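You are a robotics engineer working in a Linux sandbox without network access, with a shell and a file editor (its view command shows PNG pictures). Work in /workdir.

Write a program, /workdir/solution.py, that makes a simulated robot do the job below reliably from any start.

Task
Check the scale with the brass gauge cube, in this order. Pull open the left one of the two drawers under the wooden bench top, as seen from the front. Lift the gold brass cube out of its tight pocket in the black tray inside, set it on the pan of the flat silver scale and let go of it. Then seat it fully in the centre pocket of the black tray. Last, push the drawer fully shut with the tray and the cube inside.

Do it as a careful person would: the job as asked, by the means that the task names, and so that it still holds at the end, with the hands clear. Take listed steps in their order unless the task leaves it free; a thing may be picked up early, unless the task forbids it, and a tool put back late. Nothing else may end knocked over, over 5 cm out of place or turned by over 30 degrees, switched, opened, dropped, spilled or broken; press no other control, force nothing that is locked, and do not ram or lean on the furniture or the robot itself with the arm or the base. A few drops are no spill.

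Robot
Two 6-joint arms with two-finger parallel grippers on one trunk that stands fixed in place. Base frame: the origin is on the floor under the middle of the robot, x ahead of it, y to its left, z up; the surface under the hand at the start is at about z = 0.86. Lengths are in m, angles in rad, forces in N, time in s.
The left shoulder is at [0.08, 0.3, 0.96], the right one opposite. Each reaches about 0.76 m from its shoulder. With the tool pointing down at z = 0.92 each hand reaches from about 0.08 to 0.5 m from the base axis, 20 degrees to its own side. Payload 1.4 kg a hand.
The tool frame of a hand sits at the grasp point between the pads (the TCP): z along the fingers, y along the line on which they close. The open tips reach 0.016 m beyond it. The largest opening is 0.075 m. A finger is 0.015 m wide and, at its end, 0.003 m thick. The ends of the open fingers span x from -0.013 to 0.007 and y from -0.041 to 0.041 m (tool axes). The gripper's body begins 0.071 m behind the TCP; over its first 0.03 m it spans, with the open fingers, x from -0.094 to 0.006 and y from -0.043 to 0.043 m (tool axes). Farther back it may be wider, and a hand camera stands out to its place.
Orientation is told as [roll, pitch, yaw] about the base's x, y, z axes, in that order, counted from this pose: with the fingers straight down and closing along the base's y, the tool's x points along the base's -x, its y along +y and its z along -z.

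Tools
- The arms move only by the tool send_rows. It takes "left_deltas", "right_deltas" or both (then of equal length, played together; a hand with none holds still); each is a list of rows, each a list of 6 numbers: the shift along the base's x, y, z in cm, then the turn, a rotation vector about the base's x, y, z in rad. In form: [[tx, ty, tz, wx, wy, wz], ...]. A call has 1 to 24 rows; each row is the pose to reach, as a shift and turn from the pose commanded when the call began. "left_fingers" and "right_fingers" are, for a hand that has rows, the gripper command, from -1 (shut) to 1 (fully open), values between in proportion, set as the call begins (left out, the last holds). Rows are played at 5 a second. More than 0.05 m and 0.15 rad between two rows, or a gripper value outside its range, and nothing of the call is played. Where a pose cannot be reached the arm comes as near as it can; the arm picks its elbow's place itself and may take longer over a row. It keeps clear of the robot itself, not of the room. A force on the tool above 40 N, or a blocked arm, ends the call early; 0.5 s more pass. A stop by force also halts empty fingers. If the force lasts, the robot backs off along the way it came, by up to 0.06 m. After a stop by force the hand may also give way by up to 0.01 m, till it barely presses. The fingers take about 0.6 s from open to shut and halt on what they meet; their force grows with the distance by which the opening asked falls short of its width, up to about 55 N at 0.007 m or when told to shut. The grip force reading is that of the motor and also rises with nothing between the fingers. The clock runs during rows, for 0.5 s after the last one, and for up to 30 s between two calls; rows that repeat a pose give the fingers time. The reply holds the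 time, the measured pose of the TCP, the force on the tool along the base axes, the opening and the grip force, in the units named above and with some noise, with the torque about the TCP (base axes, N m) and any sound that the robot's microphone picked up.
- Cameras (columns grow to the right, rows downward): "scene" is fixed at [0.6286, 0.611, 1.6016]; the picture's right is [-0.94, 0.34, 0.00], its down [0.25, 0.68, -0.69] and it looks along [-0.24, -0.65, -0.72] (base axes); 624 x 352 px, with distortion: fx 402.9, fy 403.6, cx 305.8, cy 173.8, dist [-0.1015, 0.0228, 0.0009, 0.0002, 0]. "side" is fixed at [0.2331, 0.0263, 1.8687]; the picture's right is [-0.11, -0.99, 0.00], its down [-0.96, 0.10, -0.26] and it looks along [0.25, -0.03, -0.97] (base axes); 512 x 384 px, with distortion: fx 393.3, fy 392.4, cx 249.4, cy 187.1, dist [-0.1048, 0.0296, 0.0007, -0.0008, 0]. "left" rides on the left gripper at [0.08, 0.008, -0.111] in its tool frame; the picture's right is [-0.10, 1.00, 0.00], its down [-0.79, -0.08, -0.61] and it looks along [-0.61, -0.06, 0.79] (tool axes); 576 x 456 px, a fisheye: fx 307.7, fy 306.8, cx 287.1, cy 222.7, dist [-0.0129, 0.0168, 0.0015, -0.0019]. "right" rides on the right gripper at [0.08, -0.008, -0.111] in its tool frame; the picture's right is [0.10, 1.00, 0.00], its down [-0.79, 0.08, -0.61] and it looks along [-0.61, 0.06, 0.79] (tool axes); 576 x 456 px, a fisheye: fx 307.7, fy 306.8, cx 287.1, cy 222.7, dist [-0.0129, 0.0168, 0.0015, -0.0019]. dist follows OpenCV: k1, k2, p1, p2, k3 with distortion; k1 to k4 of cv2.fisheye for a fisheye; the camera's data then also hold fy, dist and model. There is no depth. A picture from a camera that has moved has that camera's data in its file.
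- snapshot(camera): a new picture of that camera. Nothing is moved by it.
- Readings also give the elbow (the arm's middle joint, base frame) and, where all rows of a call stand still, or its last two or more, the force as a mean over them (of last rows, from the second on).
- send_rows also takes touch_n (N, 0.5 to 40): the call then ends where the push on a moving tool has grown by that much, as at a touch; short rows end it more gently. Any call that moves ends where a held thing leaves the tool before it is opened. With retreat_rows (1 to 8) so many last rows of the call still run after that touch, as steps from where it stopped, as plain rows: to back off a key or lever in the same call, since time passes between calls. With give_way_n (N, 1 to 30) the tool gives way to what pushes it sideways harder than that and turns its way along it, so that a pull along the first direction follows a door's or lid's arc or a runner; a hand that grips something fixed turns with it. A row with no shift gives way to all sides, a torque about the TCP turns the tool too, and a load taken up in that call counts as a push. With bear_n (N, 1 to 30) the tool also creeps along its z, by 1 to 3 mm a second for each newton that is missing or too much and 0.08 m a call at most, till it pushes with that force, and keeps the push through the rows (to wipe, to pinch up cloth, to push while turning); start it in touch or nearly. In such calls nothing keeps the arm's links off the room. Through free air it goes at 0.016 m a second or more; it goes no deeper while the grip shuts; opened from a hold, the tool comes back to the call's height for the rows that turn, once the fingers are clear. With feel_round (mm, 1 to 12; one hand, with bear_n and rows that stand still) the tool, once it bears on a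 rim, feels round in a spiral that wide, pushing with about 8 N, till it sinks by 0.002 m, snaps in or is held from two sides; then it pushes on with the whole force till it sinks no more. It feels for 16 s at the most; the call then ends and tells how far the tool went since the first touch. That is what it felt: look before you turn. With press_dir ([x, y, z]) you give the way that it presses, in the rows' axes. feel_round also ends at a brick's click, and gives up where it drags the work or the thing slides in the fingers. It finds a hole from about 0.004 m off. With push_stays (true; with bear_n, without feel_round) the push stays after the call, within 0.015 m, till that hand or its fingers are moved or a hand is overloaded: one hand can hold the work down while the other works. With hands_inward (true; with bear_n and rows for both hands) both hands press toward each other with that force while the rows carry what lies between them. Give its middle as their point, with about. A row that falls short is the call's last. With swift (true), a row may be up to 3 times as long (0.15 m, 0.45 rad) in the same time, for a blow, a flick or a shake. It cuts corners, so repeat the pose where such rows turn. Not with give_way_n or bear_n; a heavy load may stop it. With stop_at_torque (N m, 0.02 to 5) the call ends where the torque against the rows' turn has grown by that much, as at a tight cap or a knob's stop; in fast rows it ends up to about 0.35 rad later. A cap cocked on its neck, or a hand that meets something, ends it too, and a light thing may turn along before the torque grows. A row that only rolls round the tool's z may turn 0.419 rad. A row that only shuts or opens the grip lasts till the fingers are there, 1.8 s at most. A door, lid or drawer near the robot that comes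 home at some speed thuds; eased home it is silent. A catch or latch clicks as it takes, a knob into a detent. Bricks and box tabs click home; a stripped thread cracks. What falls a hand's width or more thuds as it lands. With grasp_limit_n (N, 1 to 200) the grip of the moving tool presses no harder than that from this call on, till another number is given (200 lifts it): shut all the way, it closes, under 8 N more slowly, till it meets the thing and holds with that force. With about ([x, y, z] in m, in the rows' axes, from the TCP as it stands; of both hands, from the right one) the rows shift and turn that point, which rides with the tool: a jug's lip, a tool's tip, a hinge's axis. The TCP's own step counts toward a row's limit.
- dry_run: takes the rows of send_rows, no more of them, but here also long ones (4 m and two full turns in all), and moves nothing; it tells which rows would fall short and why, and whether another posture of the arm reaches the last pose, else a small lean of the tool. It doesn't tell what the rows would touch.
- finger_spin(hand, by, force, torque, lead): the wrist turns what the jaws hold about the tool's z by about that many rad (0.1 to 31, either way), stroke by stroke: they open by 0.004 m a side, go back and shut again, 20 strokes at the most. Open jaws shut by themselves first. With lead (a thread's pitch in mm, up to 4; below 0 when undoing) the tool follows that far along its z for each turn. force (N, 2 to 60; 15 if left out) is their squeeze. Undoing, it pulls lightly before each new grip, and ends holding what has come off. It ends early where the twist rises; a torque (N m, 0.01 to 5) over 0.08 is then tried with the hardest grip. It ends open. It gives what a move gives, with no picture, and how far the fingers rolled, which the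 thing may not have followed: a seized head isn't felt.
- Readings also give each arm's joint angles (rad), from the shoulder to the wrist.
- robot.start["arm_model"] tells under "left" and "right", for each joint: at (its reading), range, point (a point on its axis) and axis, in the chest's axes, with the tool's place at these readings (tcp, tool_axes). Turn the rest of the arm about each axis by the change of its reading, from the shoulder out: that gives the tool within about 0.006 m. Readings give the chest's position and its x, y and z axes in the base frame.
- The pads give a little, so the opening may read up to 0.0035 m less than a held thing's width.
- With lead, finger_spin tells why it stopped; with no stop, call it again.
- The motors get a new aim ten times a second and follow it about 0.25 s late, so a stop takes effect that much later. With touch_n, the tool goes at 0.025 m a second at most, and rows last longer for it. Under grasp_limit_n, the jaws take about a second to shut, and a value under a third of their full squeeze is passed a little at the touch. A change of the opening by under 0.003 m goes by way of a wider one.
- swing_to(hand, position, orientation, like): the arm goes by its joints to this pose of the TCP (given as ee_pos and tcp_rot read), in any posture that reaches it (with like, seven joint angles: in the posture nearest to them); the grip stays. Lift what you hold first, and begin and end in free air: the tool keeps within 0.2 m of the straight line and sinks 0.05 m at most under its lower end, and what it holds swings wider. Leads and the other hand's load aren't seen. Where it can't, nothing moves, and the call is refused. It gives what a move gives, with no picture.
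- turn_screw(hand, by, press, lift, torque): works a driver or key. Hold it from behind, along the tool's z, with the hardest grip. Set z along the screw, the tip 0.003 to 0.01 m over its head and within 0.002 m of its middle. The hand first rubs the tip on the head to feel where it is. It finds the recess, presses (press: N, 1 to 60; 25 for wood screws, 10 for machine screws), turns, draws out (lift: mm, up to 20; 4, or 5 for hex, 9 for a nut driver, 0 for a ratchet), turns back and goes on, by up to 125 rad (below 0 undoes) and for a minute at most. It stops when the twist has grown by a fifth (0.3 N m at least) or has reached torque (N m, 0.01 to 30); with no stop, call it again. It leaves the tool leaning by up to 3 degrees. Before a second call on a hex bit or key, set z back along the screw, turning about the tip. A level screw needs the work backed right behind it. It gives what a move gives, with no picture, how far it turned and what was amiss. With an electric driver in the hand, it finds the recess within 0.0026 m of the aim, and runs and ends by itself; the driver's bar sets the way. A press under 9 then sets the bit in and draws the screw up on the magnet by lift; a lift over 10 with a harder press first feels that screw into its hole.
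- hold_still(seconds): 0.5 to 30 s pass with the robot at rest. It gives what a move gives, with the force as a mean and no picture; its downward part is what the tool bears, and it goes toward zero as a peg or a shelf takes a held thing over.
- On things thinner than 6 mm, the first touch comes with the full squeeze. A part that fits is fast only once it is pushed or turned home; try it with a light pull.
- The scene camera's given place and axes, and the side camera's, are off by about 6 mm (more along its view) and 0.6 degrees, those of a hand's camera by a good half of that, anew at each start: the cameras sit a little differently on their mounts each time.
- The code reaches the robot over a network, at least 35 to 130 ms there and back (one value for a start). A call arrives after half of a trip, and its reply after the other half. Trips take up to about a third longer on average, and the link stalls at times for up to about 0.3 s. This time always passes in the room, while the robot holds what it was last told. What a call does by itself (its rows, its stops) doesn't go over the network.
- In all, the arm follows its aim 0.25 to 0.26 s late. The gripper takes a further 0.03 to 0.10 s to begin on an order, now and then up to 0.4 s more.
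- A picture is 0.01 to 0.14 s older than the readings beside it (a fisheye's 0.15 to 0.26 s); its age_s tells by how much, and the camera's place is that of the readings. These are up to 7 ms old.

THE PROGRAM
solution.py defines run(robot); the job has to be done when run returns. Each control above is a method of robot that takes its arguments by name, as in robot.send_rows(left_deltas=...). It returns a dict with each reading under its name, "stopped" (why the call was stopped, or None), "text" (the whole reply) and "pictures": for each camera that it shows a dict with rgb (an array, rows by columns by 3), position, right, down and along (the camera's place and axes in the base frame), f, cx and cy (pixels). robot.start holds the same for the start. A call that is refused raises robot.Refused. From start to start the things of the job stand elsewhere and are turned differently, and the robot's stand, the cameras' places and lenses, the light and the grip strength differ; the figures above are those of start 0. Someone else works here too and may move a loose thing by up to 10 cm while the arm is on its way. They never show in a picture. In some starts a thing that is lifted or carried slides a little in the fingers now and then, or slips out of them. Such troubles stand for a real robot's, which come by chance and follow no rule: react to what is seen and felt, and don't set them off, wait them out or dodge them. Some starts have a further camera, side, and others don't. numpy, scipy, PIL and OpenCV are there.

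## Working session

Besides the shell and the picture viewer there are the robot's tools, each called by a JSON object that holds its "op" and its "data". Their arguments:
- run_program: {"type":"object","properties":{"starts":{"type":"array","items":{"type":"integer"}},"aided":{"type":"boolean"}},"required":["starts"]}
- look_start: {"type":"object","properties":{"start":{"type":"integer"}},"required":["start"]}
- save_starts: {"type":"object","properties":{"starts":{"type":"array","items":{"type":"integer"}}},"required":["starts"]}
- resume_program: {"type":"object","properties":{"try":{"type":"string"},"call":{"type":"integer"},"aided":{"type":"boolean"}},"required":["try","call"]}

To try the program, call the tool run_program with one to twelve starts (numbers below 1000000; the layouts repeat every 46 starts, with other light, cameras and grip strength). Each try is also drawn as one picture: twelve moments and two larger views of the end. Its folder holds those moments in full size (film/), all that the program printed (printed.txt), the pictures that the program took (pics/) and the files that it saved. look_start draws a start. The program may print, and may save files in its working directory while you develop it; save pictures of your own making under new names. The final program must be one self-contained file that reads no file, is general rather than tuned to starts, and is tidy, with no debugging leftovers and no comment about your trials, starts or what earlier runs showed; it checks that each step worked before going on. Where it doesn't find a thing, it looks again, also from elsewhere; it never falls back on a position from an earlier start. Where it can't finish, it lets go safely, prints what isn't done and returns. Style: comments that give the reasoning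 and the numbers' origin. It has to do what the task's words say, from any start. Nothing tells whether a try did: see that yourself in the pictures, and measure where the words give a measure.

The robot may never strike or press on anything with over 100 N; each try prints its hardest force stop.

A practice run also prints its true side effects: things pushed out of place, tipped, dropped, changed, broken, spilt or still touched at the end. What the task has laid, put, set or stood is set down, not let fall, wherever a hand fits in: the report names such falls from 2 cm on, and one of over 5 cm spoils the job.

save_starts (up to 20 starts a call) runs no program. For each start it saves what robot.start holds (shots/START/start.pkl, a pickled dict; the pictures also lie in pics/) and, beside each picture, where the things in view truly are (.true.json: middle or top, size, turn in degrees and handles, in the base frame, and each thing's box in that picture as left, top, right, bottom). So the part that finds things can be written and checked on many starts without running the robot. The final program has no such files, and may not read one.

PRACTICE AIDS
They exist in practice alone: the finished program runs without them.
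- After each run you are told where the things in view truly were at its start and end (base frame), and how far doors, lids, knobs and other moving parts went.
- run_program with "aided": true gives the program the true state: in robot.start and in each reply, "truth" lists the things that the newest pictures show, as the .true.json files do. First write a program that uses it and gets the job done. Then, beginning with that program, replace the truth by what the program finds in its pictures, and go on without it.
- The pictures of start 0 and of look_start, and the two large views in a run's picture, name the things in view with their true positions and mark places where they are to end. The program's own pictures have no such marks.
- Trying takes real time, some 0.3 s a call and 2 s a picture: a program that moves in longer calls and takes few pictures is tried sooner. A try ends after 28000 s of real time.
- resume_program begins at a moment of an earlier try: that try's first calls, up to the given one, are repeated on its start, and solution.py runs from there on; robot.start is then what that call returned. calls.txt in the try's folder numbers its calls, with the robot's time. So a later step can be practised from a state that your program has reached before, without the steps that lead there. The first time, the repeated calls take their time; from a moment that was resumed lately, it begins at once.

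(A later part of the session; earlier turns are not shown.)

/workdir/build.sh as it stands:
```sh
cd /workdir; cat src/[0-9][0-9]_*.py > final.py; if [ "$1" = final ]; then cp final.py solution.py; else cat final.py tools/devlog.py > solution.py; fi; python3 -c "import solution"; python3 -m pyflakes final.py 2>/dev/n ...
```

```bash
cd /workdir && cat src/60_motion.py src/70_plan.py src/72_transfer.py
```

```text
# ---------------------------------------------------------------------------
# Moving
# ---------------------------------------------------------------------------

FULL_GAP = 0.075


class Trouble(Exception):
    """A step did not work out; its caller may look again and retry."""


def backing(R):
    """The way to back off from work: halfway between upward and along the fingers."""
    return unit(UP - R[..., 2])


class Arm:
    """One arm.  Its poses are in the base frame as this arm's readings tell it."""

    def __init__(self, robot, side, room):
        self.robot, self.side, self.room = robot, side, room
        self.bench = upright((2, 0, 0))  # out of reach, until it is found
        self.heard_click = False
        self.read(robot.start)
        self.aim = self.pose
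        picture = robot.start["pictures"][side]
        self.mount = self.camera_pose(picture).inverse() @ self.pose
        # Folded up at its own side, it is out of the other arm's way.
        self.rest = Pose(np.array([0.24, 0.44 * SIGN[side], 1.1]),
                         pointing(0.65 * SIGN[side], 35 * DEG))
        self.random = np.random.default_rng(0)
        room.arms.append(self)

    @staticmethod
    def camera_pose(picture):
        axes = np.array([picture[name] for name in ("right", "down", "along")], float)
        return Pose(np.array(picture["position"], float), turn(turn_vector(axes.T)))

    def read(self, reply):
        R = Rotation.from_euler("xyz", reply[self.side + "_tcp_rot"]).as_matrix() @ TOOL_DOWN
        self.pose = Pose(np.array(reply[self.side + "_ee_pos"], float), R)
        self.gap = reply[self.side + "_finger_gap"]

    @property
    def joints(self):
        return joints_for(self.side, *self.pose)[0]

    @property
    def other(self):
        return next(arm for arm in self.room.arms if arm is not self)

    def bounds(self):
        middles, radii = balls(self.side, self.joints, self.gap)
        return (middles - radii[:, None]).min(0), (middles + radii[:, None]).max(0)

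    def look(self):
        time.sleep(0.4)  # a picture is up to 0.26 s old, and the arm has only just stopped
        picture = self.robot.snapshot(camera=self.side)["pictures"][self.side]
        self.pose = self.camera_pose(picture) @ self.mount
        return View(picture, self.pose, self.gap)

    def within_reach(self, pose):
        joints, room = joints_for(self.side, *pose)
        if room > 0.02:
            return pose
        low = JOINT_LOW + [0.02, 0.02, 0.12, 0.02, 0.02, 0.02]  # never a dead straight elbow
        straighter = max(low[2] - joints[2], 0)
        joints = joints - straighter / 2 * np.array([0, 1, 0, 1, 0, 0])
        return Pose(*chain(self.side, np.clip(joints, low, JOINT_HIGH - 0.02))[:2])

    def follow(self, poses, gap=None, **options):
        """Play poses, five a second.  Tells whether the arm got through them."""
        if gap is not None:
            options[self.side + "_fingers"] = float(np.clip(2 * gap / FULL_GAP - 1, -1, 1))
        for first in range(0, len(poses), 24):
            part = poses[first:first + 24]
            rows = [np.r_[100 * (p - self.aim.p), turn_vector(R @ self.aim.R.T)].tolist()
                    for p, R in part]
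            try:
                reply = self.robot.send_rows(**{self.side + "_deltas": rows}, **options)
            except self.robot.Refused as refusal:
                raise Trouble(f"a move was refused ({refusal})") from None
            self.read(reply)
            self.heard_click |= "click" in reply["text"]
            if reply["stopped"] or "out of reach" in reply["text"]:
                self.aim = self.pose  # the command now lies about where the tool got to
                return False
            self.aim = part[-1]
        return True

    def line(self, *goals, step=0.02, **options):
        """Command straight ways through goals, in rows of at most step (m) and 0.12 rad."""
        poses = [self.aim]
        for goal in map(self.within_reach, goals):
            start = poses[-1]
            shift, spin = goal.p - start.p, turn_vector(goal.R @ start.R.T)
            count = 1 + int(max(np.linalg.norm(shift) / step, np.linalg.norm(spin) / 0.12))
            poses += [Pose(start.p + share * shift, turn(share * spin) @ start.R)
                      for share in np.arange(1, count + 1) / count]
        return self.follow(poses[1:], **options)

    def grip(self, gap, rows=4, **options):
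        self.follow([self.aim] * rows, gap, **options)

    def press(self, way, force, within=0.1):
        """Creep along way, by this much at most, until the tool bears on something with this
        force and stands still."""
        start = self.pose.p
        while (self.pose.p - start) @ way < within:
            before = self.pose.p
            self.follow([self.aim] * 6, bear_n=force, press_dir=way.tolist())
            self.aim = self.pose
            if (self.pose.p - before) @ way < 0.0015:
                return
        raise Trouble(f"the {self.side} hand met nothing where it pressed")

    def lift(self, by):
        """Rise by at least so much; the first centimetre of command may only undo friction."""
        goal = self.pose.shifted((by + 0.002) * UP)
        for _ in range(5):
            self.nudge(Pose(np.r_[goal.p[:2], max(goal.p[2], self.pose.p[2] + 0.005)], goal.R), 0.005)
            if self.pose.p[2] > goal.p[2] - 0.002:
                break

    def withdraw(self, by):
        self.nudge(self.pose.shifted(by * backing(self.pose.R)))

    def hover(self, goal):
        """Come to rest exactly over goal.  The height is left as it comes after the first
        move, since each reversal of the heavy joints also throws the tool sideways."""
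        self.nudge(goal, 0.007)
        for _ in range(3):
            if np.linalg.norm((goal.p - self.pose.p)[:2]) < 0.0006:
                break
            self.nudge(Pose(np.r_[goal.p[:2], self.pose.p[2]], self.pose.R))

    def anchor(self, on_bench, found):
        """Shift this arm's idea of the bench so that a known point lies where it was found."""
        self.bench = self.bench.shifted(found - self.bench.place(on_bench))

    def nudge(self, goal, step=0.01, **options):
        """Move by what is missing to goal.  Friction and sag hold the tool off its command;
        that lead is kept, up to 0.02 m and 0.1 rad, which also bounds any push."""
        lead, twist = self.aim.p - self.pose.p, turn_vector(self.aim.R @ self.pose.R.T)
        lead *= min(1, 0.02 / max(np.linalg.norm(lead), 1e-9))
        twist *= min(1, 0.1 / max(np.linalg.norm(twist), 1e-9))
        return self.line(Pose(goal.p + lead, turn(twist) @ goal.R), step=step, **options)

    def haul(self, goal):
        """Draw a load on to goal, letting the command lead by as much as that takes, and
        then ease off, so that the hand does not spring away when it lets go."""
        for _ in range(3):
            missing = goal - self.pose.p
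            if np.linalg.norm(missing) < 0.005 or not self.line(self.aim.shifted(missing)):
                break
        self.line(self.aim.shifted((self.pose.p - self.aim.p) * [0.7, 0.7, 0]))

    def settle(self, goal, tolerance=0.002, rounds=3, **options):
        for _ in range(rounds):
            if not self.nudge(goal, **options):
                return False
            if np.linalg.norm(goal.p - self.pose.p) < tolerance:
                break
        return True

    def route(self, goal, gap, loaded):
        """Joint angles at the corners of a short way to goal that keeps off the obstacles:
        two corners between its ends are drawn at random, ever nearer the best so far."""
        start, (end, room) = joints_for(self.side, *self.aim)[0], joints_for(self.side, *goal)
        if room < -0.2:
            raise Trouble(f"a place is out of the {self.side} arm's reach")
        end = joints_for(self.side, *self.within_reach(goal))[0]
        best = np.linspace(start, end, 4)
        for spread in (0, 0.5, 0.3, 0.2, 0.1, 0.05):
            ways = np.tile(best, (150 if spread else 1, 1, 1))
            ways[1:, 1:3] = np.clip(ways[1:, 1:3] + spread * (
                self.random.normal(size=(len(ways) - 1, 1, 6))
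                + 0.6 * self.random.normal(size=(len(ways) - 1, 2, 6))),
                JOINT_LOW + [0.1, 0.1, 0.3, 0.1, 0.1, 0.1], JOINT_HIGH - 0.1)
            joints = np.concatenate([np.linspace(ways[:, i], ways[:, i + 1], 12, axis=1)
                                     for i in range(3)], 1)
            P = chain(self.side, joints)[0]
            steps = (np.linalg.norm(np.diff(P, axis=1), axis=-1)
                     + 0.1 * np.linalg.norm(np.diff(joints, axis=1), axis=-1))
            middles, radii = balls(self.side, joints, gap)
            clear = np.minimum(self.room.clearance(self, joints, gap),
                               (distance(middles, [self.other.bounds()]) - radii).min(-1))
            # The readings may be 0.02 m off, so coming within 0.05 m begins to cost.
            toll = 1 + (np.maximum(0.05 - clear, 0) / 0.01) ** 2 + 200 * (clear < 0)
            if loaded:  # carry low, and over a surface
                toll += 300 * self.room.overhang(self.bench.local(P)) + 10 * np.maximum(
                    P[..., 2] - SCALE_TOP, 0)
            choice = np.argmin(np.sum(steps * (toll[:, 1:] + toll[:, :-1]), 1))
            best, clear = ways[choice], clear[choice]
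            if not spread and not loaded and clear.min() > 0.045:
                break
        if clear.min() < min(clear[0], clear[-1], 0.015) - 0.01:
            raise Trouble(f"the {self.side} arm finds no free way")
        return best

    def swing(self, corners_, step, gap=None):
        """Go through joint angles in rows of at most step (m) and 0.13 rad."""
        fine = np.vstack([np.linspace(a, b, 200) for a, b in zip(corners_, corners_[1:])])
        P, R, _ = chain(self.side, fine)
        turns = np.linalg.norm(turn_vector(R[1:] @ np.swapaxes(R[:-1], 1, 2)), axis=-1)
        rows = np.cumsum(np.maximum(np.linalg.norm(np.diff(P, axis=0), axis=-1) / step,
                                    turns / 0.13))
        picks = np.searchsorted(rows, np.linspace(0, rows[-1], int(rows[-1]) + 2)[1:-1]) + 1
        return self.follow([Pose(P[i], R[i]) for i in [*picks, -1]], gap)

    def travel(self, goal, gap=None, loaded=False):
        """Go to goal round the obstacles."""
        if np.linalg.norm(self.aim.p - self.pose.p) > 0.02:
            self.aim = self.pose  # pressing has moved the command by an untold amount
        for _ in range(3):
            way = self.route(goal, max(self.gap, gap or 0), loaded)
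            if self.swing(way, 0.025 if loaded else 0.04, gap):
                return
            if loaded and self.gap < CUBE / 2:
                raise Trouble("the cube has slipped out of the fingers")
        raise Trouble(f"the {self.side} arm was stopped on its way")

    @property
    def parked(self):
        return np.linalg.norm(self.aim.p - self.rest.p) < 0.02

    def park(self):
        if not self.parked:
            self.travel(self.rest)


# ---------------------------------------------------------------------------
# Choosing poses
# ---------------------------------------------------------------------------

EYE = np.array([0.08, 0.0, -0.111])     # a hand's camera in its tool's frame
SIGHT = np.array([-0.31, 0.0, 0.951])   # the middle of its view that the gripper leaves free
HANDLE_GAP = 0.05
OUT_OF_THE_QUESTION = 1000              # as a cost


def vantage(arm, target, range_, tilt, swing=0.0):
    """A pose from which the arm's camera sees target (bench frame) from about range_ away,
    with the fingers near this tilt, and its cost.  swing asks for a view from one side."""
    point = arm.bench.place(target)
    toward = np.arctan2(*(point - SHOULDER[arm.side])[1::-1])
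    turns, tilts, ranges = np.array(list(itertools.product(
        np.arange(-60, 61, 15) * DEG, np.arange(0, 61, 5) * DEG, (1, 1.15, 1.3, 1.5)))).T
    R = pointing(toward + turns, tilts)
    P = point - (range_ * ranges)[:, None] * (R @ SIGHT) - R @ EYE
    joints, room = joints_for(arm.side, P, R)
    clear = arm.room.clearance(arm, joints, FULL_GAP)
    askew = wrapped(toward + turns - arm.bench.yaw - swing)
    cost = (abs(tilts - tilt) + 0.3 * abs(askew) + ranges + 10 * np.maximum(0.25 - room, 0)
            + 100 * np.maximum(0.05 - clear, 0))
    best = np.argmin(cost)
    return Pose(P[best], R[best]), cost[best]


def plan_pull(arm):
    """The arm's best way to draw the handle out: (merit, tool poses in the bench's frame).
    The jaws close on the bar from above and below, nearly level to pass under the top,
    and pivot down about it on the way so that the wrist stays off the trunk."""
    out = np.arange(0, DRAWER_TRAVEL, 0.01)
    options = np.array(list(itertools.product(
        (-90, 90), range(-40, 41, 10), (70, 78, 86), (10, 20, 30, 45, 60), (-0.02, 0, 0.02))))
    roll, swivel, first, last = options.T[:4, :, None] * DEG
    aside = options[:, 4:]
    tilt = first + (last - first) * np.clip((out - 0.03) / 0.35, 0, 1)
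    R = pointing(0, tilt) @ about(2, roll) @ about(1, swivel)
    P = np.stack(np.broadcast_arrays(0.003 - out, aside, HANDLE_HEIGHT), -1)
    joints, room = joints_for(arm.side, arm.bench.place(P), arm.bench.R @ R)
    before = joints_for(arm.side, arm.bench.place(P[:, 0] - 0.1 * R[:, 0, :, 2]),
                        arm.bench.R @ R[:, 0])[1]
    usable = np.flatnonzero((room[:, 0] > 0) & (before > 0.1))
    if not len(usable):
        return -np.inf, []
    joints, room = joints[usable], room[usable]
    free = arm.room.clearance(arm, joints, 0.012, True, out) > 0.008
    count = np.cumprod(free & ((room > 0.15) | (out < 0.03)), 1).sum(1)
    under_top = arm.room.clearance(arm, joints[:, 0], HANDLE_GAP, True, 0.0)
    merit = (0.01 * count + 3 * np.minimum(under_top, 0.02) + 0.2 * np.minimum(room[:, 0], 0.3)
             - (0.05 * abs(swivel) + 0.5 * abs(aside) + 0.02 * (first - last))[usable, 0])
    best = np.argmax(merit)
    return merit[best], [Pose(p, r) for p, r in zip(P[usable[best]], R[usable[best]])][:count[best]]


def strain(arm, P, R, gap, opening=None):
    """What it costs to work at tool poses (bench frame) near obstacles or joint limits.
    The balls overstate the arm, and a grip a few millimetres short still holds, so a
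    slightly negative clearance or room is dear but not ruled out."""
    joints, room = joints_for(arm.side, arm.bench.place(P), arm.bench.R @ R)
    clear, usable = np.full(room.shape, -0.01), room > -0.12
    if opening is not None:
        opening = np.broadcast_to(opening, room.shape)[usable]
    if usable.any():
        clear[usable] = arm.room.clearance(arm, joints[usable], gap, True, opening)
    shortfalls = ((0.03 - clear) / 0.01, (0.008 - clear) / 0.002, (0.3 - room) / 0.1, -room / 0.02)
    return sum(np.maximum(s, 0) ** 2 for s in shortfalls) + OUT_OF_THE_QUESTION * (clear < -0.006)


def best_way(costs, P, R):
    best = np.argmin(costs)
    return costs[best], [Pose(p, r) for p, r in zip(*(
        np.broadcast_to(a, P.shape[:2] + a.shape[2:])[best] for a in (P, R)))]


def plan_slide(arm, to):
    """The arm's best way to move the drawer by its rim, where the handle is too near the
    trunk: (cost, tool poses in the bench's frame, the first and the last above the rim)."""
    out = np.r_[arm.room.opening, np.linspace(arm.room.opening, to, 5), to]
    rise = np.array([0.05, 0, 0, 0, 0, 0, 0.05]) - 0.012
    grips = [(x, side * (DRAWER_HALF_WIDTH + 0.005), WALL_TOP, heading, tilt)
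             for x in np.arange(0.1, 0.36, 0.02) for side in (1, -1) for heading in (0, 180)
             for tilt in (0, 15, 30, 45)]
    grips += [((PANEL_FRONT + PANEL_BACK) / 2, y, PANEL_TOP, heading, tilt)
              for y in np.arange(-0.28, 0.29, 0.04) for heading in (-90, 90) for tilt in (0, 15, 30)]
    grips = np.array(grips)[:, None]
    P = grips[..., :3] - out[:, None] * FORWARD + rise[:, None] * UP
    R = pointing(grips[..., 3] * DEG, grips[..., 4] * DEG)
    return best_way(strain(arm, P, R, FULL_GAP, out).max(1) + grips[:, 0, 4] / 60, P, R)


def plan_push(arm, opening):
    """The arm's best way to push the drawer shut with its closed fingertips, beside the
    handle: (cost, tool poses in the bench's frame, the first two in front of the panel).
    The fingers start steep, between the trunk and the panel, and end flat, under the top."""
    out = np.r_[opening + 0.03, opening + 0.03, np.linspace(opening, 0, 12)]
    options = np.array(list(itertools.product(
        (-90, 0, 90), (-30, 0, 30), (5, 20, 40, 60), (60, 75), (-0.3, -0.21, -0.12, 0.12, 0.21, 0.3))))
    roll, heading, first, last = options.T[:4, :, None] * DEG
    R = pointing(heading, last + (first - last) * np.minimum(out / opening, 1)) @ about(2, roll)
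    tips = np.stack(np.broadcast_arrays(PANEL_FRONT - out, options[:, 4:], 0.775), -1)
    tips[:, 0, 2] += 0.07
    P = tips - R @ [0, 0, 0.016]
    costs = strain(arm, P, R, 0.0, np.minimum(out - 0.02, opening))
    return best_way(costs.max(1) + costs.mean(1) + (abs(heading) + 0.5 * (last - first))[:, 0], P, R)


# Carrying the cube.  The arms reach the pan only with the fingers tilted, often further
# than there is room for in the drawer.  A cube set down somewhat aslant rocks flat when
# let go; where that is not enough, it rests on the drawer's floor for a new grip.

TILTS = np.arange(-8, 69, 4) * DEG
WORK_GAP = 0.046                        # 0.01 m to spare on either side of the cube
HOLD = np.array([-0.003, 0.0, 0.006])   # the middle of the pads' ends, in the tool's frame
STAND_OFF = 0.11                        # a hand first looks from here: its reading may be 0.04 m off
TIP_RISE = 0.008                        # of the fingertips over the cube's foot


def gripping(middle, heading, tilt):
    """Tool places and axes for a grip on a standing cube."""
    R = pointing(heading, tilt)
    below = np.asarray(0.01 * (np.cos(tilt) + abs(np.sin(tilt))))  # lowest tip, from HOLD
    return middle - R @ HOLD + UP * (below[..., None] + TIP_RISE - CUBE / 2), R


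def grip_tilt(held):
    """The fingers' tilt at which a cube with this pose in the tool's frame is upright."""
    return np.arctan2(-held.R[0, 2], -held.R[2, 2])


class Sites:
    """Poses (bench frame) at which the cube may stand, with the cost of each, and the
    effort of a grip there by [arm, site, face, tilt]."""

    def __init__(self, room, cubes, costs=0.0, exact=False):
        self.cubes, self.exact = cubes, exact
        self.costs = costs + np.zeros(len(cubes))
        self.headings = np.array([cube.yaw for cube in cubes])[:, None] + np.arange(4) * np.pi / 2
        P, R = gripping(np.array([cube.p for cube in cubes])[:, None, None],
                        self.headings[..., None], TILTS)
        self.effort = np.array([np.max([strain(arm, P + back * backing(R), R, WORK_GAP)
                                        for back in (0, 0.035, 0.07, STAND_OFF)], 0) for arm in room.arms])
        # The more the fingers tilt, the flatter the camera looks and the worse it judges range.
        self.effort += (np.maximum(TILTS, 0) / ((20 if exact else 60) * DEG)) ** 2

    def setting(self, arm, held):
        """The cost, by [site, face, tilt], of setting down a cube gripped at tilt held."""
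        aslant = abs(TILTS - held)
        return (self.effort[arm] + self.costs[:, None, None] + (aslant / (12 * DEG)) ** 2
                + OUT_OF_THE_QUESTION * (aslant > (2.01 if self.exact else 29) * DEG))

    def taking(self, onward):
        """The cost, by [arm, site, face, tilt], of taking the cube on to one of onward."""
        later = [[min(sites.setting(arm, held).min() for sites in onward) for held in TILTS]
                 for arm in range(2)]
        return self.effort + np.array(later)[:, None, None]

    def leading_to(self, onward):
        self.costs = self.costs + self.taking(onward).min((0, 2, 3))
        return self


def pocket(tray):
    """The pose of a cube seated in the tray's centre pocket."""
    return tray @ upright(UP * (CUBE / 2 - POCKET_DEPTH))


def resting_sites(room, random):
    """Spots on the drawer's floor, clear of its walls and of the tray."""
    spots = random.uniform([PANEL_BACK - room.opening + 0.06, -DRAWER_HALF_WIDTH + 0.06, 0],
                           [BENCH_EDGE - 0.05, DRAWER_HALF_WIDTH - 0.06, 0], (150, 3))
    spots += UP * (DRAWER_FLOOR + CUBE / 2)
    apart = distance(room.tray.pose.local(spots), TRAY)
    chosen = np.argsort(abs(apart - 0.09) + random.uniform(0, 0.2, len(spots)) + (apart < 0.05))[:60]
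    return Sites(room, [upright(spots[i], random.uniform(0, np.pi / 2)) for i in chosen],
                 2.5 + 3 * apart[chosen] + OUT_OF_THE_QUESTION * (apart[chosen] < 0.05))


def destinations(room, weighed):
    """Where the cube may go next, each site priced with all that has to follow it."""
    random = np.random.default_rng(0)
    rests = resting_sites(room, random)
    onward = [Sites(room, [pocket(room.tray.pose)], exact=True)]
    onward.append(copy.copy(rests).leading_to(onward))
    if weighed:
        return onward
    # The cube's middle stays 0.023 m inside the pan's edge, and nearer its middle is better.
    spots = np.array(list(itertools.product((-0.05, -0.035, -0.02, 0), (-0.04, -0.02, 0, 0.02, 0.04),
                                            np.arange(0, 90, 15) * DEG)))
    pan = Sites(room, [room.scale.pose @ upright(PAN_MIDDLE + [x, y, CUBE / 2], yaw)
                       for x, y, yaw in spots], (spots[:, 0] ** 2 + spots[:, 1] ** 2) / 0.04 ** 2)
    onward = [pan.leading_to(onward)]
    return onward + [rests.leading_to(onward)]


def cheapest(costs):
    return np.unravel_index(np.argmin(costs), costs.shape)
```

```bash
cd /workdir && cat src/80_job.py src/90_run.py; cat tools/devlog.py tools/sh.py tools/lib.py tools/ed.py
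```

```text
# ---------------------------------------------------------------------------
# The job
# ---------------------------------------------------------------------------

LEAST_HELD_GAP = 0.018   # the pads give 0.0035 m; under this the cube is not between them
LEAST_EYE_HEIGHT = 0.03  # over a surface; from lower down it is seen too flat to measure on
WIDEST_OPENING = DRAWER_TRAVEL - 0.01


class Job:
    def __init__(self, robot):
        self.robot, self.room = robot, Room()
        self.arms = [Arm(robot, side, self.room) for side in SIGN]
        self.holder = None  # the arm that holds the cube
        self.held = None    # and the cube's pose in that tool's frame
        self.last_site = TRAY_TOP * UP  # where the cube was last seen or handled
        self.sunk = False   # whether it was felt to drop into the pocket

    def persist(self, step, tries):
        """Run a step until it reports success, getting clear after each setback."""
        last = "it was not confirmed"
        for _ in range(tries):
            try:
                if step():
                    return
            except Trouble as trouble:
                last = trouble
                print(f"Setback: {trouble}.")
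                self.get_clear()
        raise Trouble(last)

    def get_clear(self):
        if self.holder is not None and self.holder.gap < LEAST_HELD_GAP:
            self.holder = None
        self.room.cube = None
        for arm in self.arms:
            if not arm.parked and self.room.clearance(arm, arm.joints, arm.gap) < 0.03:
                if arm is not self.holder:
                    arm.grip(WORK_GAP)
                arm.withdraw(0.05)

    def let_go(self):
        """Put down what is held, right where it is, and fold the arms away."""
        arm = self.holder
        if arm is not None:
            arm.press(-UP, 3, 0.3)
            arm.grip(WORK_GAP, 6)
            self.holder = None
            arm.withdraw(0.08)
        for arm in self.arms:
            arm.park()

    # ----- Looking -----

    def look(self, arm):
        view = arm.look()
        if arm is self.holder:
            self.check_hold()
            self.follow_slip(view)
            view.hide((arm.pose @ self.held).place(corners([-CUBE / 2] * 3, [CUBE / 2] * 3)), 4)
        return view

    def follow_slip(self, view):
        """Note where the cube now sits in the fingers.  Its dark lower edge makes its range
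        and its pivot between the pads uncertain, so only a marked change of these counts."""
        was = self.holder.pose @ self.held
        cube = find_cube(view, was, 0.035, (DEG, 5 * DEG, DEG))
        if cube is None:
            return
        sight = unit(cube.p - view.eye)
        nearer = (was.p - cube.p) @ sight
        middle = cube.p + sight * nearer * (abs(nearer) < 0.005)
        pivoted = np.linalg.norm(turn_vector(was.R.T @ cube.R)) > 7 * DEG
        if pivoted or np.linalg.norm(middle - was.p) > 0.0007:
            self.held = self.holder.pose.inverse() @ Pose(middle, cube.R if pivoted else was.R)

    def check_hold(self):
        if self.holder.gap < LEAST_HELD_GAP:
            self.holder = None
            raise Trouble("the cube has slipped out of the fingers")

    def spot_cube(self, view, frame, guess, span, lean, doubt, yaws=(0,)):
        """The pose (bench frame) of the standing cube, if it shows within span of guess.
        frame is the bench's frame as it lies in the view, good to doubt in height."""
        cube = find_cube(view, frame @ guess, span, lean, yaws)
        if cube is None:
            return None
        cube, eye = frame.inverse() @ cube, frame.local(view.eye)
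        # Its range follows from its size and from the height it stands at: weigh the two.
        sight, error = unit(cube.p - eye), 0.02 * np.linalg.norm(cube.p - eye)
        above = cube.p[2] - CUBE / 2 - self.room.stand_near(guess.p).footing(cube.p)
        self.last_site = cube.p
        return cube.shifted(-sight * above * sight[2] / (sight[2] ** 2 + (doubt / error) ** 2))

    def survey(self, target, range_, tilt):
        """Look at target (bench frame) from some way off, with the better placed arm,
        for the tray or the scale and for the cube."""
        room, stand = self.room, self.room.stand_near(target)
        offers = [(*vantage(arm, target, range_, tilt), arm)
                  for arm in ([self.holder] if self.holder else self.arms)]
        pose, _, arm = min(offers, key=lambda offer: offer[1] + 0.3 * offer[2].parked)
        arm.other.park()
        arm.travel(pose, None if self.holder else FULL_GAP, loaded=self.holder is not None)
        view, frame = self.look(arm), arm.bench
        seen = stand.find(view, frame @ upright([*target[:2], stand.top]), 0.3)
        if seen is not None:
            # It lies level at a known height, which gives the camera's true lean.
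            stand.put(frame.inverse() @ seen)
            frame = seen @ stand.pose.inverse()
            if stand is room.tray:
                frame, room.opening = register_drawer(view, frame, room.opening)
            else:
                frame = register_top(view, frame)
            stand.put(frame.inverse() @ seen)
            arm.anchor(stand.pose.p, seen.p)
        if self.holder is None and room.cube is None:
            room.cube = self.spot_cube(view, frame, upright([*target[:2], stand.foot + CUBE / 2]), 0.45,
                                       (DEG, DEG, 15 * DEG), 0.02 if seen is None else 0.002, (0, 30, 60))

    def find_missing(self):
        """Look from one place after another until the tray, the scale and the cube are known."""
        room = self.room
        middle = (PANEL_BACK - room.opening) / 2 + 0.02
        scale = room.scale.pose.p[1] if room.scale.pose else -0.1
        lookouts = [((middle, -0.08, TRAY_TOP), 0.38, 10), ((0.13, scale, SCALE_TOP), 0.33, 35),
                    ((middle, 0.15, TRAY_TOP), 0.38, 25), ((0.13, scale + 0.2, SCALE_TOP), 0.42, 40),
                    ((middle, -0.2, TRAY_TOP), 0.3, 0), ((0.13, scale - 0.2, SCALE_TOP), 0.42, 40),
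                    ((0.02, -0.1, TRAY_TOP), 0.35, 45), ((0.02, 0.15, TRAY_TOP), 0.35, 45)]
        if room.stand_near(self.last_site) is room.scale:
            lookouts[:2] = lookouts[1::-1]
        for target, range_, tilt in lookouts:
            if room.stand_near(target).lost or not (room.cube or self.holder):
                self.survey(np.array(target), range_, tilt * DEG)
        for name, missing in (("tray", room.tray.lost), ("scale", room.scale.lost),
                              ("cube", not (room.cube or self.holder))):
            if missing:
                raise Trouble(f"the {name} does not show")

    def take_bearings(self, arm, near, frame=None):
        """Look, at work near this place.  Gives the view, the bench's frame as the tray or the
        scale places it in that view, and how good that is.  frame is the like from the last look."""
        view, stand = self.look(arm), self.room.stand_near(near)
        guess = (frame or arm.bench) @ stand.pose
        if guess.local(view.eye)[2] < LEAST_EYE_HEIGHT:
            return view, frame or arm.bench, 0.005
        seen = stand.find(view, guess, 0 if frame else 0.14)
        if seen is None:
            if frame is None and np.linalg.norm(near - stand.pose.p) < 0.1:
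                stand.lost = True
                raise Trouble(f"the {stand.name} is not where it was")
            return view, frame or arm.bench, 0.02
        moved = guess.inverse() @ squared(seen, guess)
        if np.linalg.norm(moved.p[:2]) > 0.05 or abs(moved.yaw) > 12 * DEG:
            stand.put(stand.pose @ moved)
            raise Trouble(f"the {stand.name} has been moved")
        arm.anchor(stand.pose.p, seen.p)
        return view, guess @ moved @ stand.pose.inverse(), 0.001

    # ----- The drawer -----

    def survey_bench(self, scene):
        """Find the bench's front and, along it, the drawer next to its left end."""
        left, bench = self.arms[0], find_bench(scene)
        for arm in self.arms:
            if arm.pose.p[2] < 1:
                arm.line(arm.aim.shifted(0.12 * UP), step=0.04)
        for swivel in np.array([0, 25, -25, -50]) * DEG:
            heading = swivel + (bench.yaw if bench else 0)
            left.travel(left.within_reach(Pose(np.array([0.3, 0.3, 1.08]), pointing(heading, 45 * DEG))))
            view = left.look()
            front = bench or find_bench(view)
            end = front and find_left_end(view, front)
            handle = end and find_handle(view, end, 0.12)
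            if handle is not None:
                # The fixed camera knows the front's line better than a hand's does.
                for arm in self.arms:
                    arm.bench = front @ upright(front.local(handle.p) * LEFTWARD)
                return
        raise Trouble("the bench's left drawer does not show")

    def sight_handle(self, arm, span):
        """Shift the arm's idea of the bench onto the handle; gives the shift along the front."""
        view, was = arm.look(), arm.bench
        front = register_front(view, was)
        seen = front and find_handle(view, front, span)
        if seen is None:
            raise Trouble("the handle does not show")
        arm.anchor(HANDLE_HEIGHT * UP, seen.place(HANDLE_HEIGHT * UP))
        return was.local(arm.bench.p)[1]

    def face_handle(self):
        """Bring the better placed hand in front of the handle; gives it and its way out."""
        for _ in range(3):
            (_, way), arm = max(((plan_pull(arm), arm) for arm in self.arms), key=lambda x: x[0][0])
            if not way:
                break
            arm.other.park()
            arm.travel(arm.bench @ way[0].shifted(-0.1 * way[0].R[:, 2]), HANDLE_GAP)
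            aside = self.sight_handle(arm, 0.15)
            arm.other.bench = arm.other.bench @ upright(aside * LEFTWARD)
            if abs(aside) < 0.03:
                return arm, way
        raise Trouble("the handle is out of reach")

    def open_drawer(self):
        room = self.room
        if room.opening > 0.02:  # left ajar by an earlier pull; the handle is found with it shut
            self.shut_drawer()
        scene = View(self.robot.snapshot(camera="scene")["pictures"]["scene"])
        self.survey_bench(scene)
        arm, way = self.face_handle()
        scale = find_scale(scene, arm.other.bench @ upright((0.2, -0.2, SCALE_TOP)), 0.45)
        if scale is not None:
            room.scale.put(arm.other.bench.inverse() @ scale)
        inward, outward = way[0].R[:, 2], -arm.bench.R[:, 0]
        try:
            arm.settle(arm.bench @ way[0].shifted(-0.05 * inward), 0.004)
            self.sight_handle(arm, 0.012)
            arm.settle(arm.bench @ way[0].shifted(-0.03 * inward), 0.004)
            arm.settle(arm.bench @ way[0], 0.004, step=0.005)
            arm.grip(0, 8, grasp_limit_n=20)
            if not 0.007 < arm.gap < 0.02:  # the bar is 0.012 m thick
                raise Trouble("the fingers missed the handle")
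            start = arm.pose.p
            arm.anchor(way[0].p, start)
            if arm.follow([arm.bench @ pose for pose in way[:2] + way[2:-2:2] + way[-2:]]):
                arm.haul(arm.pose.p + outward * ((arm.bench.place(way[-1].p) - arm.pose.p) @ outward))
            # The soft wrist stretches, so the drawer trails the reading by about a centimetre.
            room.slide_to(max((arm.pose.p - start) @ outward - 0.01, 0))
            if arm.gap < 0.007 or room.opening < 0.2:
                raise Trouble("the drawer did not come out with the hand")
        finally:
            arm.grip(0.035)
            arm.line(arm.aim.shifted(-0.05 * arm.aim.R[:, 2]))
        return True

    def slide_drawer(self, to):
        """Move the open drawer by its rim."""
        room = self.room
        (cost, way), arm = min(((plan_slide(arm, to), arm) for arm in self.arms),
                               key=lambda x: x[0][0])
        if cost > OUT_OF_THE_QUESTION:
            raise Trouble("the drawer's rim is out of reach")
        arm.other.park()
        arm.travel(arm.bench @ way[0], FULL_GAP)
        try:
            arm.settle(arm.bench @ way[1].shifted(-0.008 * UP), 0.004)
            arm.grip(0, 8, grasp_limit_n=30)
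            if not 0.002 < arm.gap < 0.025:  # the walls are 0.004 m thick, the panel 0.02 m
                raise Trouble("the fingers missed the drawer's rim")
            start, inward = arm.pose.p, arm.bench.R[:, 0]
            arm.haul(start + (room.opening - to) * inward)
            room.slide_to(room.opening + (start - arm.pose.p) @ inward)
        finally:
            arm.grip(FULL_GAP)
            arm.line(arm.aim.shifted(0.06 * UP))

    def shut_drawer(self):
        room = self.room
        for opening in room.opening * np.linspace(1, 0.5, 6):
            # Reckon with the drawer standing 0.015 m further out than is thought.
            (cost, way), arm = min(((plan_push(arm, opening + 0.015), arm) for arm in self.arms),
                                   key=lambda x: x[0][0] + 0.3 * x[1].parked)
            if cost < 12:
                break
        else:
            raise Trouble("the drawer's front is out of reach")
        if opening < room.opening:
            self.slide_drawer(opening - 0.02)
        arm.other.park()
        inward, home = arm.bench.R[:, 0], way[-1]
        way[-1] = home.shifted(-0.03 * FORWARD)
        arm.travel(arm.bench @ way[0], 0.0)
        arm.heard_click = False
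        arm.line(*(arm.bench @ pose for pose in way[1:]))
        # The last stretch goes by force, so that the drawer comes home without being rammed.
        for force in (15, 25):
            if not arm.heard_click:
                arm.press(inward, force)
        room.slide_to(0.0 if arm.heard_click else max(home.p[0] - arm.bench.local(arm.pose.p)[0], 0))
        arm.line(arm.pose.shifted(-0.1 * inward))
        if not arm.heard_click:
            raise Trouble("the drawer's catch was not heard to take")
        return True

    # ----- The cube -----

    def best_grip(self, weighed):
        """(cost, arm, heading, tilt) of the grip that suits what is to follow."""
        here = Sites(self.room, [self.room.cube])
        costs = here.taking(destinations(self.room, weighed))
        costs += np.reshape([0.3 * arm.parked for arm in self.arms], (2, 1, 1, 1))
        index, _, face, tilt = cheapest(costs)
        return costs.min(), self.arms[index], here.headings[0, face], TILTS[tilt]

    def make_room(self, weighed):
        """Move the drawer if the work is much easier at another opening."""
        room = self.room
        now, costs = room.opening, {}
        for opening in (now, WIDEST_OPENING, now - 0.05, now - 0.1):
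            room.slide_to(opening)
            costs[opening] = self.best_grip(weighed)[0] + 10 * (opening != now)
        room.slide_to(now)
        best = min(costs, key=costs.get)
        if abs(best - now) > 0.015:
            self.slide_drawer(best)
< truncated lines 309-334 >
...          raise Trouble("the cube has been turned")
            goal = Pose(*gripping(cube.p, cube.yaw, tilt))
            goal = frame @ goal.shifted(back * backing(goal.R))
            if not back and np.linalg.norm(goal.p - arm.pose.p) < 0.004:
                break
            arm.settle(goal, 0.003 + back / 10)
        arm.grip(0, 8, grasp_limit_n=40)
        if not LEAST_HELD_GAP < arm.gap < CUBE + 0.003:
            raise Trouble("the fingers did not close squarely on the cube")
        # Closing has squared the cube with the pads; its pivot between them is as it stood.
        held = arm.pose.inverse() @ frame @ cube
        self.holder, self.held = arm, Pose(held.p, pointing(0, grip_tilt(held)).T)
        arm.nudge(arm.pose.shifted(0.025 * UP), 0.005)  # straight up, out of its pocket
        self.check_hold()
        arm.withdraw(0.045)
        self.look(arm)

    def set_down(self, weighed):
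        """Set the held cube down at the best next site; tells whether that was its goal."""
        room, arm = self.room, self.holder
        onward = destinations(room, weighed)
        costs = [sites.setting(self.arms.index(arm), grip_tilt(self.held)) for sites in onward]
        choice = np.argmin([cost.min() for cost in costs])
        sites, (site, face, tilt) = onward[choice], cheapest(costs[choice])
        if costs[choice].min() > OUT_OF_THE_QUESTION:
            raise Trouble("no place to set the cube down is within reach")
        place = upright(sites.cubes[site].p, sites.headings[site, face])
        # Aslant, it touches with one lower edge, and rocks flat about that edge.
        slant = 0.0 if sites.exact else TILTS[tilt] - grip_tilt(self.held)
        pivot = upright(-CUBE / 2 * (np.sign(slant) * FORWARD + UP))
        touching = place @ Pose(pivot.p, about(1, -slant)) @ pivot.inverse()
        goal = touching @ self.held.inverse()
        self.last_site = place.p
        arm.travel(arm.bench @ goal.shifted(STAND_OFF * backing(goal.R)), loaded=True)
        _, frame, _ = self.take_bearings(arm, place.p)
        arm.settle(frame @ touching.shifted(0.05 * backing(goal.R)) @ self.held.inverse(), 0.006)
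        frame = self.steer(touching, (0.02,), frame)
        if sites.exact:
            frame = self.seat(place, frame)
        else:
            frame = self.steer(touching, (0.01,), frame)
            arm.press(-frame.R[:, 2], 4)
        self.check_hold()
        arm.grip(WORK_GAP, 6)
        self.holder = None
        arm.withdraw(0.03)
        arm.withdraw(0.07)
        view, frame, doubt = self.take_bearings(arm, place.p, frame)
        room.cube = self.spot_cube(view, frame, place, 0.025, 6 * DEG if sites.exact else
                                   (DEG, DEG, 4 * DEG), doubt)
        return choice == 0

    def steer(self, target, rises, frame):
        """Bring the held cube over target (bench frame) by eye, down through these heights."""
        arm = self.holder
        for rise in rises:
            _, frame, _ = self.take_bearings(arm, target.p, frame)
            arm.hover(frame @ target.shifted(rise * UP) @ self.held.inverse())
        return frame

    def seat(self, place, frame):
        """Lower the held cube into the pocket, which leaves it 0.0015 m of play all round.
        It first touches the rim short of the pocket: that gives the cube's true range,
        and a height against which the 0.003 m drop into the pocket shows."""
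        arm = self.holder
        for attempt, ahead in enumerate((-0.01, 0, 0, -0.002, 0.002, 0, -0.003, 0.003)):
            target = place @ upright((ahead, 0, POCKET_DEPTH))
            frame = self.steer(target, (0.008, 0.004) if attempt else (0.008,), frame)
            arm.press(-frame.R[:, 2], 3)
            view, frame, _ = self.take_bearings(arm, place.p, frame)
            cube = arm.pose @ self.held
            depth = -(frame @ target).local(cube.p)[2]
            self.sunk = attempt > 0 and depth > 0.6 * POCKET_DEPTH
            if self.sunk:
                break
            if attempt == 0:
                sight = unit(cube.p - view.eye)
                self.held = arm.pose.inverse() @ cube.shifted(sight * depth / (sight @ frame.R[:, 2]))
            arm.lift(0.008)
        return frame

    def on_pan(self):
        cube = self.room.scale.pose.local(self.room.cube.p)
        return np.all(abs(cube - PAN_MIDDLE)[:2] < PAN_SIZE / 2 - CUBE / 2) and cube[2] > 0

    def seated(self):
        """Within the pocket's play (and 0.0007 m for the measurement), and not tipped on its
        rim, which would lean it by 7 degrees."""
        cube = self.room.tray.pose.inverse() @ self.room.cube
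        level = self.sunk or np.arccos(min(cube.R[2, 2], 1)) < 4 * DEG
        return level and np.all(abs(cube.p[:2]) < (POCKET_SIDE - CUBE) / 2 + 0.0007)

    def move_cube(self, weighed):
        """Take the cube one leg on, to the pan or, once it is weighed, to the centre pocket.
        Tells whether it is seen to stand there, with the hand clear."""
        self.find_missing()
        if self.holder is None:
            self.pick(weighed)
        if not self.set_down(weighed):
            return False
        self.find_missing()
        return self.seated() if weighed else self.on_pan()


def run(robot):
    job = Job(robot)
    steps = [("open the left drawer", job.open_drawer, 4),
             ("set the cube on the scale", lambda: job.move_cube(weighed=False), 12),
             ("seat the cube in the centre pocket", lambda: job.move_cube(weighed=True), 16),
             ("shut the drawer", job.shut_drawer, 3)]
    try:
        while steps:
            job.persist(*steps[0][1:])
            print(f"Done: {steps.pop(0)[0]}.")
    except Trouble as trouble:
        print(f"Not done, since {trouble}: " + "; ".join(step[0] for step in steps) + ".")
    try:
        job.let_go()
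    except Trouble as trouble:
        print(f"The arms are not folded away: {trouble}.")

# ---- development only ----
import pickle, inspect, traceback
LOG=[]; TXT=[]; FITS=[]; LAST={}
def note(*a): TXT.append(' '.join(str(x) for x in a))
np.set_printoptions(precision=4,suppress=True,linewidth=250)
def things(r): return {x['name']:x for x in r.get('truth',[])}
def mm(x): return (np.array(x)*1000).round(1)
def true_rel(r):
    T=things(r); LAST.update(T); out=''
    if 'brass cube' in T:
        c=T['brass cube']; t=LAST.get('black sample tray middle centre pocket'); p=LAST.get('parts scale pan')
        ref=t if c['centre'][2]<0.83 else p
        if ref: out+=f" TRUE cube rel {mm(upright(ref.get('top',ref.get('centre')),(ref['yaw']+90)*DEG).local(c['centre']))} yaw {wrapped(c['yaw']-ref['yaw'],90):.1f} "+f"tilt {c.get('tilt')}"
    return out
class Spy:
    def __init__(s,robot): s.r=robot; s.start=robot.start; s.Refused=robot.Refused; s.n=0; s.last=robot.start; LAST.update(things(robot.start)); LOG.append(('start','',0,None,robot.start))
    def __getattr__(s,name):
        f=getattr(s.r,name)
        def g(**kw):
            r=f(**kw); s.n+=1; st=[]; fr=inspect.currentframe().f_back
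            while fr and fr.f_code.co_name!='persist': st.append(fr.f_code.co_name); fr=fr.f_back
            tag='<'.join([x for x in st if x not in('g','run','<module>','<lambda>','follow','line','swing','look','w','move_cube','nudge')][:3])
            if name=='snapshot':
                LOG.append((tag,kw['camera'],s.n,s.last,r)); note(f'#{s.n} snap {kw["camera"]} {tag}'+true_rel(r))
            elif name!='dry_run':
                s.last=r; sd='left' if 'left_deltas' in kw or kw.get('hand')=='left' else 'right'; LAST.update(things(r))
                extra=[l for l in r['text'].split('\n') if not l.startswith(('left_','right_','chest','time_s','truth')) and 'joints allow' not in l]
                rows=kw.get(sd+'_deltas',[[0]*6]); LOG.append((tag,sd,s.n,kw,r))
                note(f'#{s.n} t={r["time_s"]} {sd[0]} {tag} n={len(rows)} d={np.round(np.array(rows[-1][:3])*10,1)} p={r[sd+"_ee_pos"]} F={r[sd+"_ft_force"]} gap={r[sd+"_finger_gap"]}/{r[sd+"_grip_force"]}',r['stopped'] or '',extra or '')
            return r
        return g
def _wrap_fit(name):
    f=globals()[name]
    def w(view,*a):
        r=f(view,*a); FITS.append((LOG[-1][2],name,a,r)); return r
    globals()[name]=w
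for _n in ('find_tray','find_scale','find_cube','register_drawer','register_top','register_front','find_handle','find_left_end','find_bench'): _wrap_fit(_n)
def _wrap_job():
    tb,sc,lk,sh,sv,bg=Job.take_bearings,Job.spot_cube,Job.look,Job.sight_handle,Job.survey,Job.best_grip
    def rel(job,cube):
        ref=job.room.tray.pose if cube.p[2]<0.83 else job.room.scale.pose and job.room.scale.pose@upright(PAN_MIDDLE)
        if ref is None: return str(mm(cube.p))
        q=ref.inverse()@cube
        return f'{mm(q.p+(UP*POCKET_DEPTH if cube.p[2]<0.83 else 0))} yaw {wrapped(q.yaw,np.pi/2)/DEG:.1f} lean {(q.R[:2,2]/DEG).round(1)}'
    def w(job,arm,near,frame=None):
        b=arm.bench; v,fr,d=tb(job,arm,near,frame)
        note('   bearings drift',mm(arm.bench.p-b.p),'lean',(turn_vector(fr.R@b.R.T)/DEG).round(1),{.001:'',.005:'LOW',.02:'UNSEEN'}[d],('held '+rel(job,fr.inverse()@arm.pose@job.held)) if job.holder else ''); return v,fr,d
    Job.take_bearings=w
    def w(job,*a):
        c=sc(job,*a); note('   spot',c and rel(job,c)); return c
    Job.spot_cube=w
    def w(job,arm):
        h=job.held; v=lk(job,arm)
        if arm is job.holder and h is not job.held:
            note('   in hand',mm(job.held.p),'tilt',round(np.arctan2(-job.held.R[0,2],-job.held.R[2,2])/DEG,1),'change',mm(job.held.p-h.p),(turn_vector(h.R.T@job.held.R)/DEG).round(1),'')
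        return v
    Job.look=w
    def w(job,arm,span):
        b=arm.bench; r=sh(job,arm,span); note('   handle shift',mm(b.local(arm.bench.p)),'at',mm(arm.bench.p),'yaw',round(arm.bench.yaw/DEG,1)); return r
    Job.sight_handle=w
    def w(job,*a):
        sv(job,*a); R=job.room; note('   survey opening',round(R.opening,3),'true',LAST.get('left inspection bench drawer',{}).get('now'),'tray',R.tray.pose and (mm(R.tray.pose.p[:2]),round(R.tray.pose.yaw/DEG)),'scale',R.scale.pose and mm(R.scale.pose.p[:2]))
    Job.survey=w
    def w(job,weighed):
        r=bg(job,weighed); note(f'   grip cost {r[0]:.1f} {r[1].side} heading {wrapped(r[2])/DEG:.0f} tilt {r[3]/DEG:.0f} opening {job.room.opening:.3f}'); return r
    Job.best_grip=w
_wrap_job()
def _plain(x):
    if isinstance(x,Pose): return ('Pose',x.p,x.R)
    if isinstance(x,(tuple,list)): return [_plain(y) for y in x]
    return x
def save():
    pickle.dump(LOG,open('log.pkl','wb')); pickle.dump(_plain(FITS),open('fits.pkl','wb')); open('log.txt','w').write('\n'.join(TXT)+'\n')
_print=print
def print(*a):
    note('PRINT',*a)
    if not str(a[0]).startswith('Done') or 'shut' in a[0]: _print(f'#{LOG[-1][2]}',*a)
_run=run
def run(robot):
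    try: _run(Spy(robot))
    except Exception: note(traceback.format_exc()); raise
    finally: save()
import sys,re
run=sys.argv[1]; a=int(sys.argv[2]); b=int(sys.argv[3]); brief=len(sys.argv)>4; n=0
for l in open(f'/workdir/runs/{run}/log.txt'):
    m=re.match(r'#(\d+) ',l)
    if m: n=int(m.group(1))
    if not a<=n<=b: continue
    if brief and m and 'snap' not in l and not re.search(r'grip<|press<|\[\'|stop|force|leaves',l): continue
    l=re.sub(r' t=[\d.]+','',l); l=re.sub(r'\s+',' ',l).replace('[ ','[').replace(', ',' ').replace('take_bearings','tb').replace('nudge<','').replace('cube rel ','').replace('bearings drift','dr')
    if brief: l=re.sub(r' n=\d+ d=\[[^]]*\]','',l)
    print(l[:260])
import sys,glob,pickle; sys.path.insert(0,'/workdir/tools')
exec(''.join(open(f).read() for f in sorted(glob.glob('/workdir/src/[0-9][0-9]_*.py'))))
from mont import mont
np.set_printoptions(precision=4,suppress=True,linewidth=200)
def load(run): return pickle.load(open(f'/workdir/runs/{run}/log.pkl','rb'))
def pics(run): return [(t,s,p,R,list(r['pictures'].values())[0],r) for t,s,p,R,r in load(run) if r.get('pictures')]
def big(v,k=2,gamma=0.6,mask=True):
    im=cv2.resize(v.rgb[...,::-1],None,fx=k,fy=k,interpolation=cv2.INTER_CUBIC); im=(np.clip(im/255.,0,1)**gamma*255).astype('uint8').copy()
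    if mask:
        m=cv2.resize(v.free,None,fx=k,fy=k,interpolation=cv2.INTER_NEAREST).astype('uint8'); cv2.drawContours(im,cv2.findContours(m,cv2.RETR_LIST,cv2.CHAIN_APPROX_NONE)[0],-1,(255,0,255),1)
    return im
def dots(im,v,P,col=(0,255,0),k=2,r=1):
    for p in v.project(P).reshape(-1,2):
        if p[0]>-900: cv2.circle(im,tuple(((p*k+(k-1)/2)*16).astype(int)),int(r*16),col,-1,cv2.LINE_AA,4)
def wire(im,v,pose,lo,hi,col=(0,255,0),k=2):
    C=corners(lo,hi)
    for i in range(8):
        for j in range(i):
            if bin(i^j).count('1')==1:
                uv=v.project(pose.place(np.linspace(C[i],C[j],40)))
                for p,q in zip(uv,uv[1:]):
                    if p[0]>-900 and q[0]>-900: cv2.line(im,tuple(((p*k+(k-1)/2)*16).astype(int)),tuple(((q*k+(k-1)/2)*16).astype(int)),col,1,cv2.LINE_AA,4)
def T(r): return {x['name']:x for x in r['truth']}
def unplain(x):
    if isinstance(x,(tuple,list)):
        if len(x)==3 and isinstance(x[0],str) and x[0]=='Pose': return Pose(x[1],x[2])
        return [unplain(y) for y in x]
    return x
def fits(run): return unplain(pickle.load(open(f'/workdir/runs/{run}/fits.pkl','rb')))
def snaps(run):
    out={}
    for t,sd,n,last,r in load(run):
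        if t!='start' and r.get('pictures'):
            if sd in SIGN:
                tool=Pose(np.array(last[sd+'_ee_pos']),Rotation.from_euler('xyz',last[sd+'_tcp_rot']).as_matrix()@TOOL_DOWN)
                out[n]=(t,lambda r=r,sd=sd,tool=tool,last=last: View(r['pictures'][sd],tool,last[sd+'_finger_gap']),r)
            else: out[n]=(t,lambda r=r,sd=sd: View(r['pictures'][sd]),r)
    return out
def overlay(run,n,k=2,crop=None,gamma=.7,S=None):
    S=S or snaps(run); v=S[n][1](); im=big(v,k,gamma); c=None
    for m,name,a,r in fits(run):
        if m!=n or r is None: continue
        if name=='find_tray':
            wire(im,v,r,(-.068,-.068,-.011),(.068,.068,0),(0,255,0),k); wire(im,v,r,(-.014,-.014,0),(.014,.014,0),(0,255,255),k)
        if name=='find_scale': wire(im,v,r,(-.11,-.085,0),(.11,.085,0),(0,255,0),k)
        if name in('find_cube','held'): wire(im,v,r,[-CUBE/2]*3,[CUBE/2]*3,(255,0,0),k); c=v.project(r.p)
        if name=='register_drawer':
            for lo,hi in DRAWER: wire(im,v,r[0].shifted(-r[1]*r[0].R[:,0]),lo,hi,(0,160,255),k)
            wire(im,v,r[0],*BENCH[0],(0,0,255),k)
    if crop:
        c=np.clip(c if c is not None else (288,200),crop,(576-crop,456-crop)).astype(int)*k; im=im[c[1]-crop*k:c[1]+crop*k,c[0]-crop*k:c[0]+crop*k].copy()
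    cv2.putText(im,f'{run[4:]} #{n}',(4,20),0,.7,(0,255,255),2)
    return im
def sub(p,a,b):
    p='/workdir/src/'+p; s=open(p).read(); assert a in s,(p,a); open(p,'w').write(s.replace(a,b))
def cut(p,a,b,new):
    p='/workdir/src/'+p; s=open(p).read(); i=s.index(a); j=s.index(b,i) if b else len(s); open(p,'w').write(s[:i]+new+s[j:])
```

```bash
cd /workdir && sed -n 305,338p src/80_job.py; sh build.sh; ls runs
```

```text
        room.slide_to(now)
        best = min(costs, key=costs.get)
        if abs(best - now) > 0.015:
            self.slide_drawer(best)
            room.cube, room.tray.lost = None, True
            self.find_missing()

    def pick(self, weighed):
        room = self.room
        if self.best_grip(weighed)[0] > 30:
            self.make_room(weighed)
        cost, arm, heading, tilt = self.best_grip(weighed)
        if cost > OUT_OF_THE_QUESTION:
            raise Trouble("no grip on the cube is within reach")
        cube, frame, room.cube = upright(room.cube.p, heading), None, None
        goal = Pose(*gripping(cube.p, heading, tilt))
        arm.other.park()
        arm.travel(arm.bench @ goal.shifted(STAND_OFF * backing(goal.R)), WORK_GAP)
        for back in (0.06, 0.025, 0, 0, 0):
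            if frame is None or frame.local(arm.pose.place(EYE))[2] > cube.p[2] + LEAST_EYE_HEIGHT - CUBE / 2:
                view, frame, doubt = self.take_bearings(arm, cube.p, frame)
                # The closing jaws square up a cube that is somewhat turned, and flat views
                # tell its turn badly, so only the steeper ones may change the heading.
                steep = tilt < 38 * DEG
                seen = self.spot_cube(view, frame, cube, 0.05, (DEG, DEG, (12 if steep else 4) * DEG), doubt)
                if seen is None:
                    raise Trouble("the cube is not where it was")
                cube = upright(seen.p, seen.yaw if steep else heading)
                if abs(wrapped(cube.yaw - heading)) > 20 * DEG:
                    raise Trouble("the cube has been turned")
            goal = Pose(*gripping(cube.p, cube.yaw, tilt))
            goal = frame @ goal.shifted(back * backing(goal.R))
            if not back and np.linalg.norm(goal.p - arm.pose.p) < 0.004:
                break
004_start1
005_start1
006_start2
007_start6
008_start0
008_start15
008_start20
008_start7
009_start10
009_start11
009_start2
009_start3
009_start4
009_start5
010_start11
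010_start15
010_start28
011_start2
012_start11
012_start2
012_start3
012_start5
```

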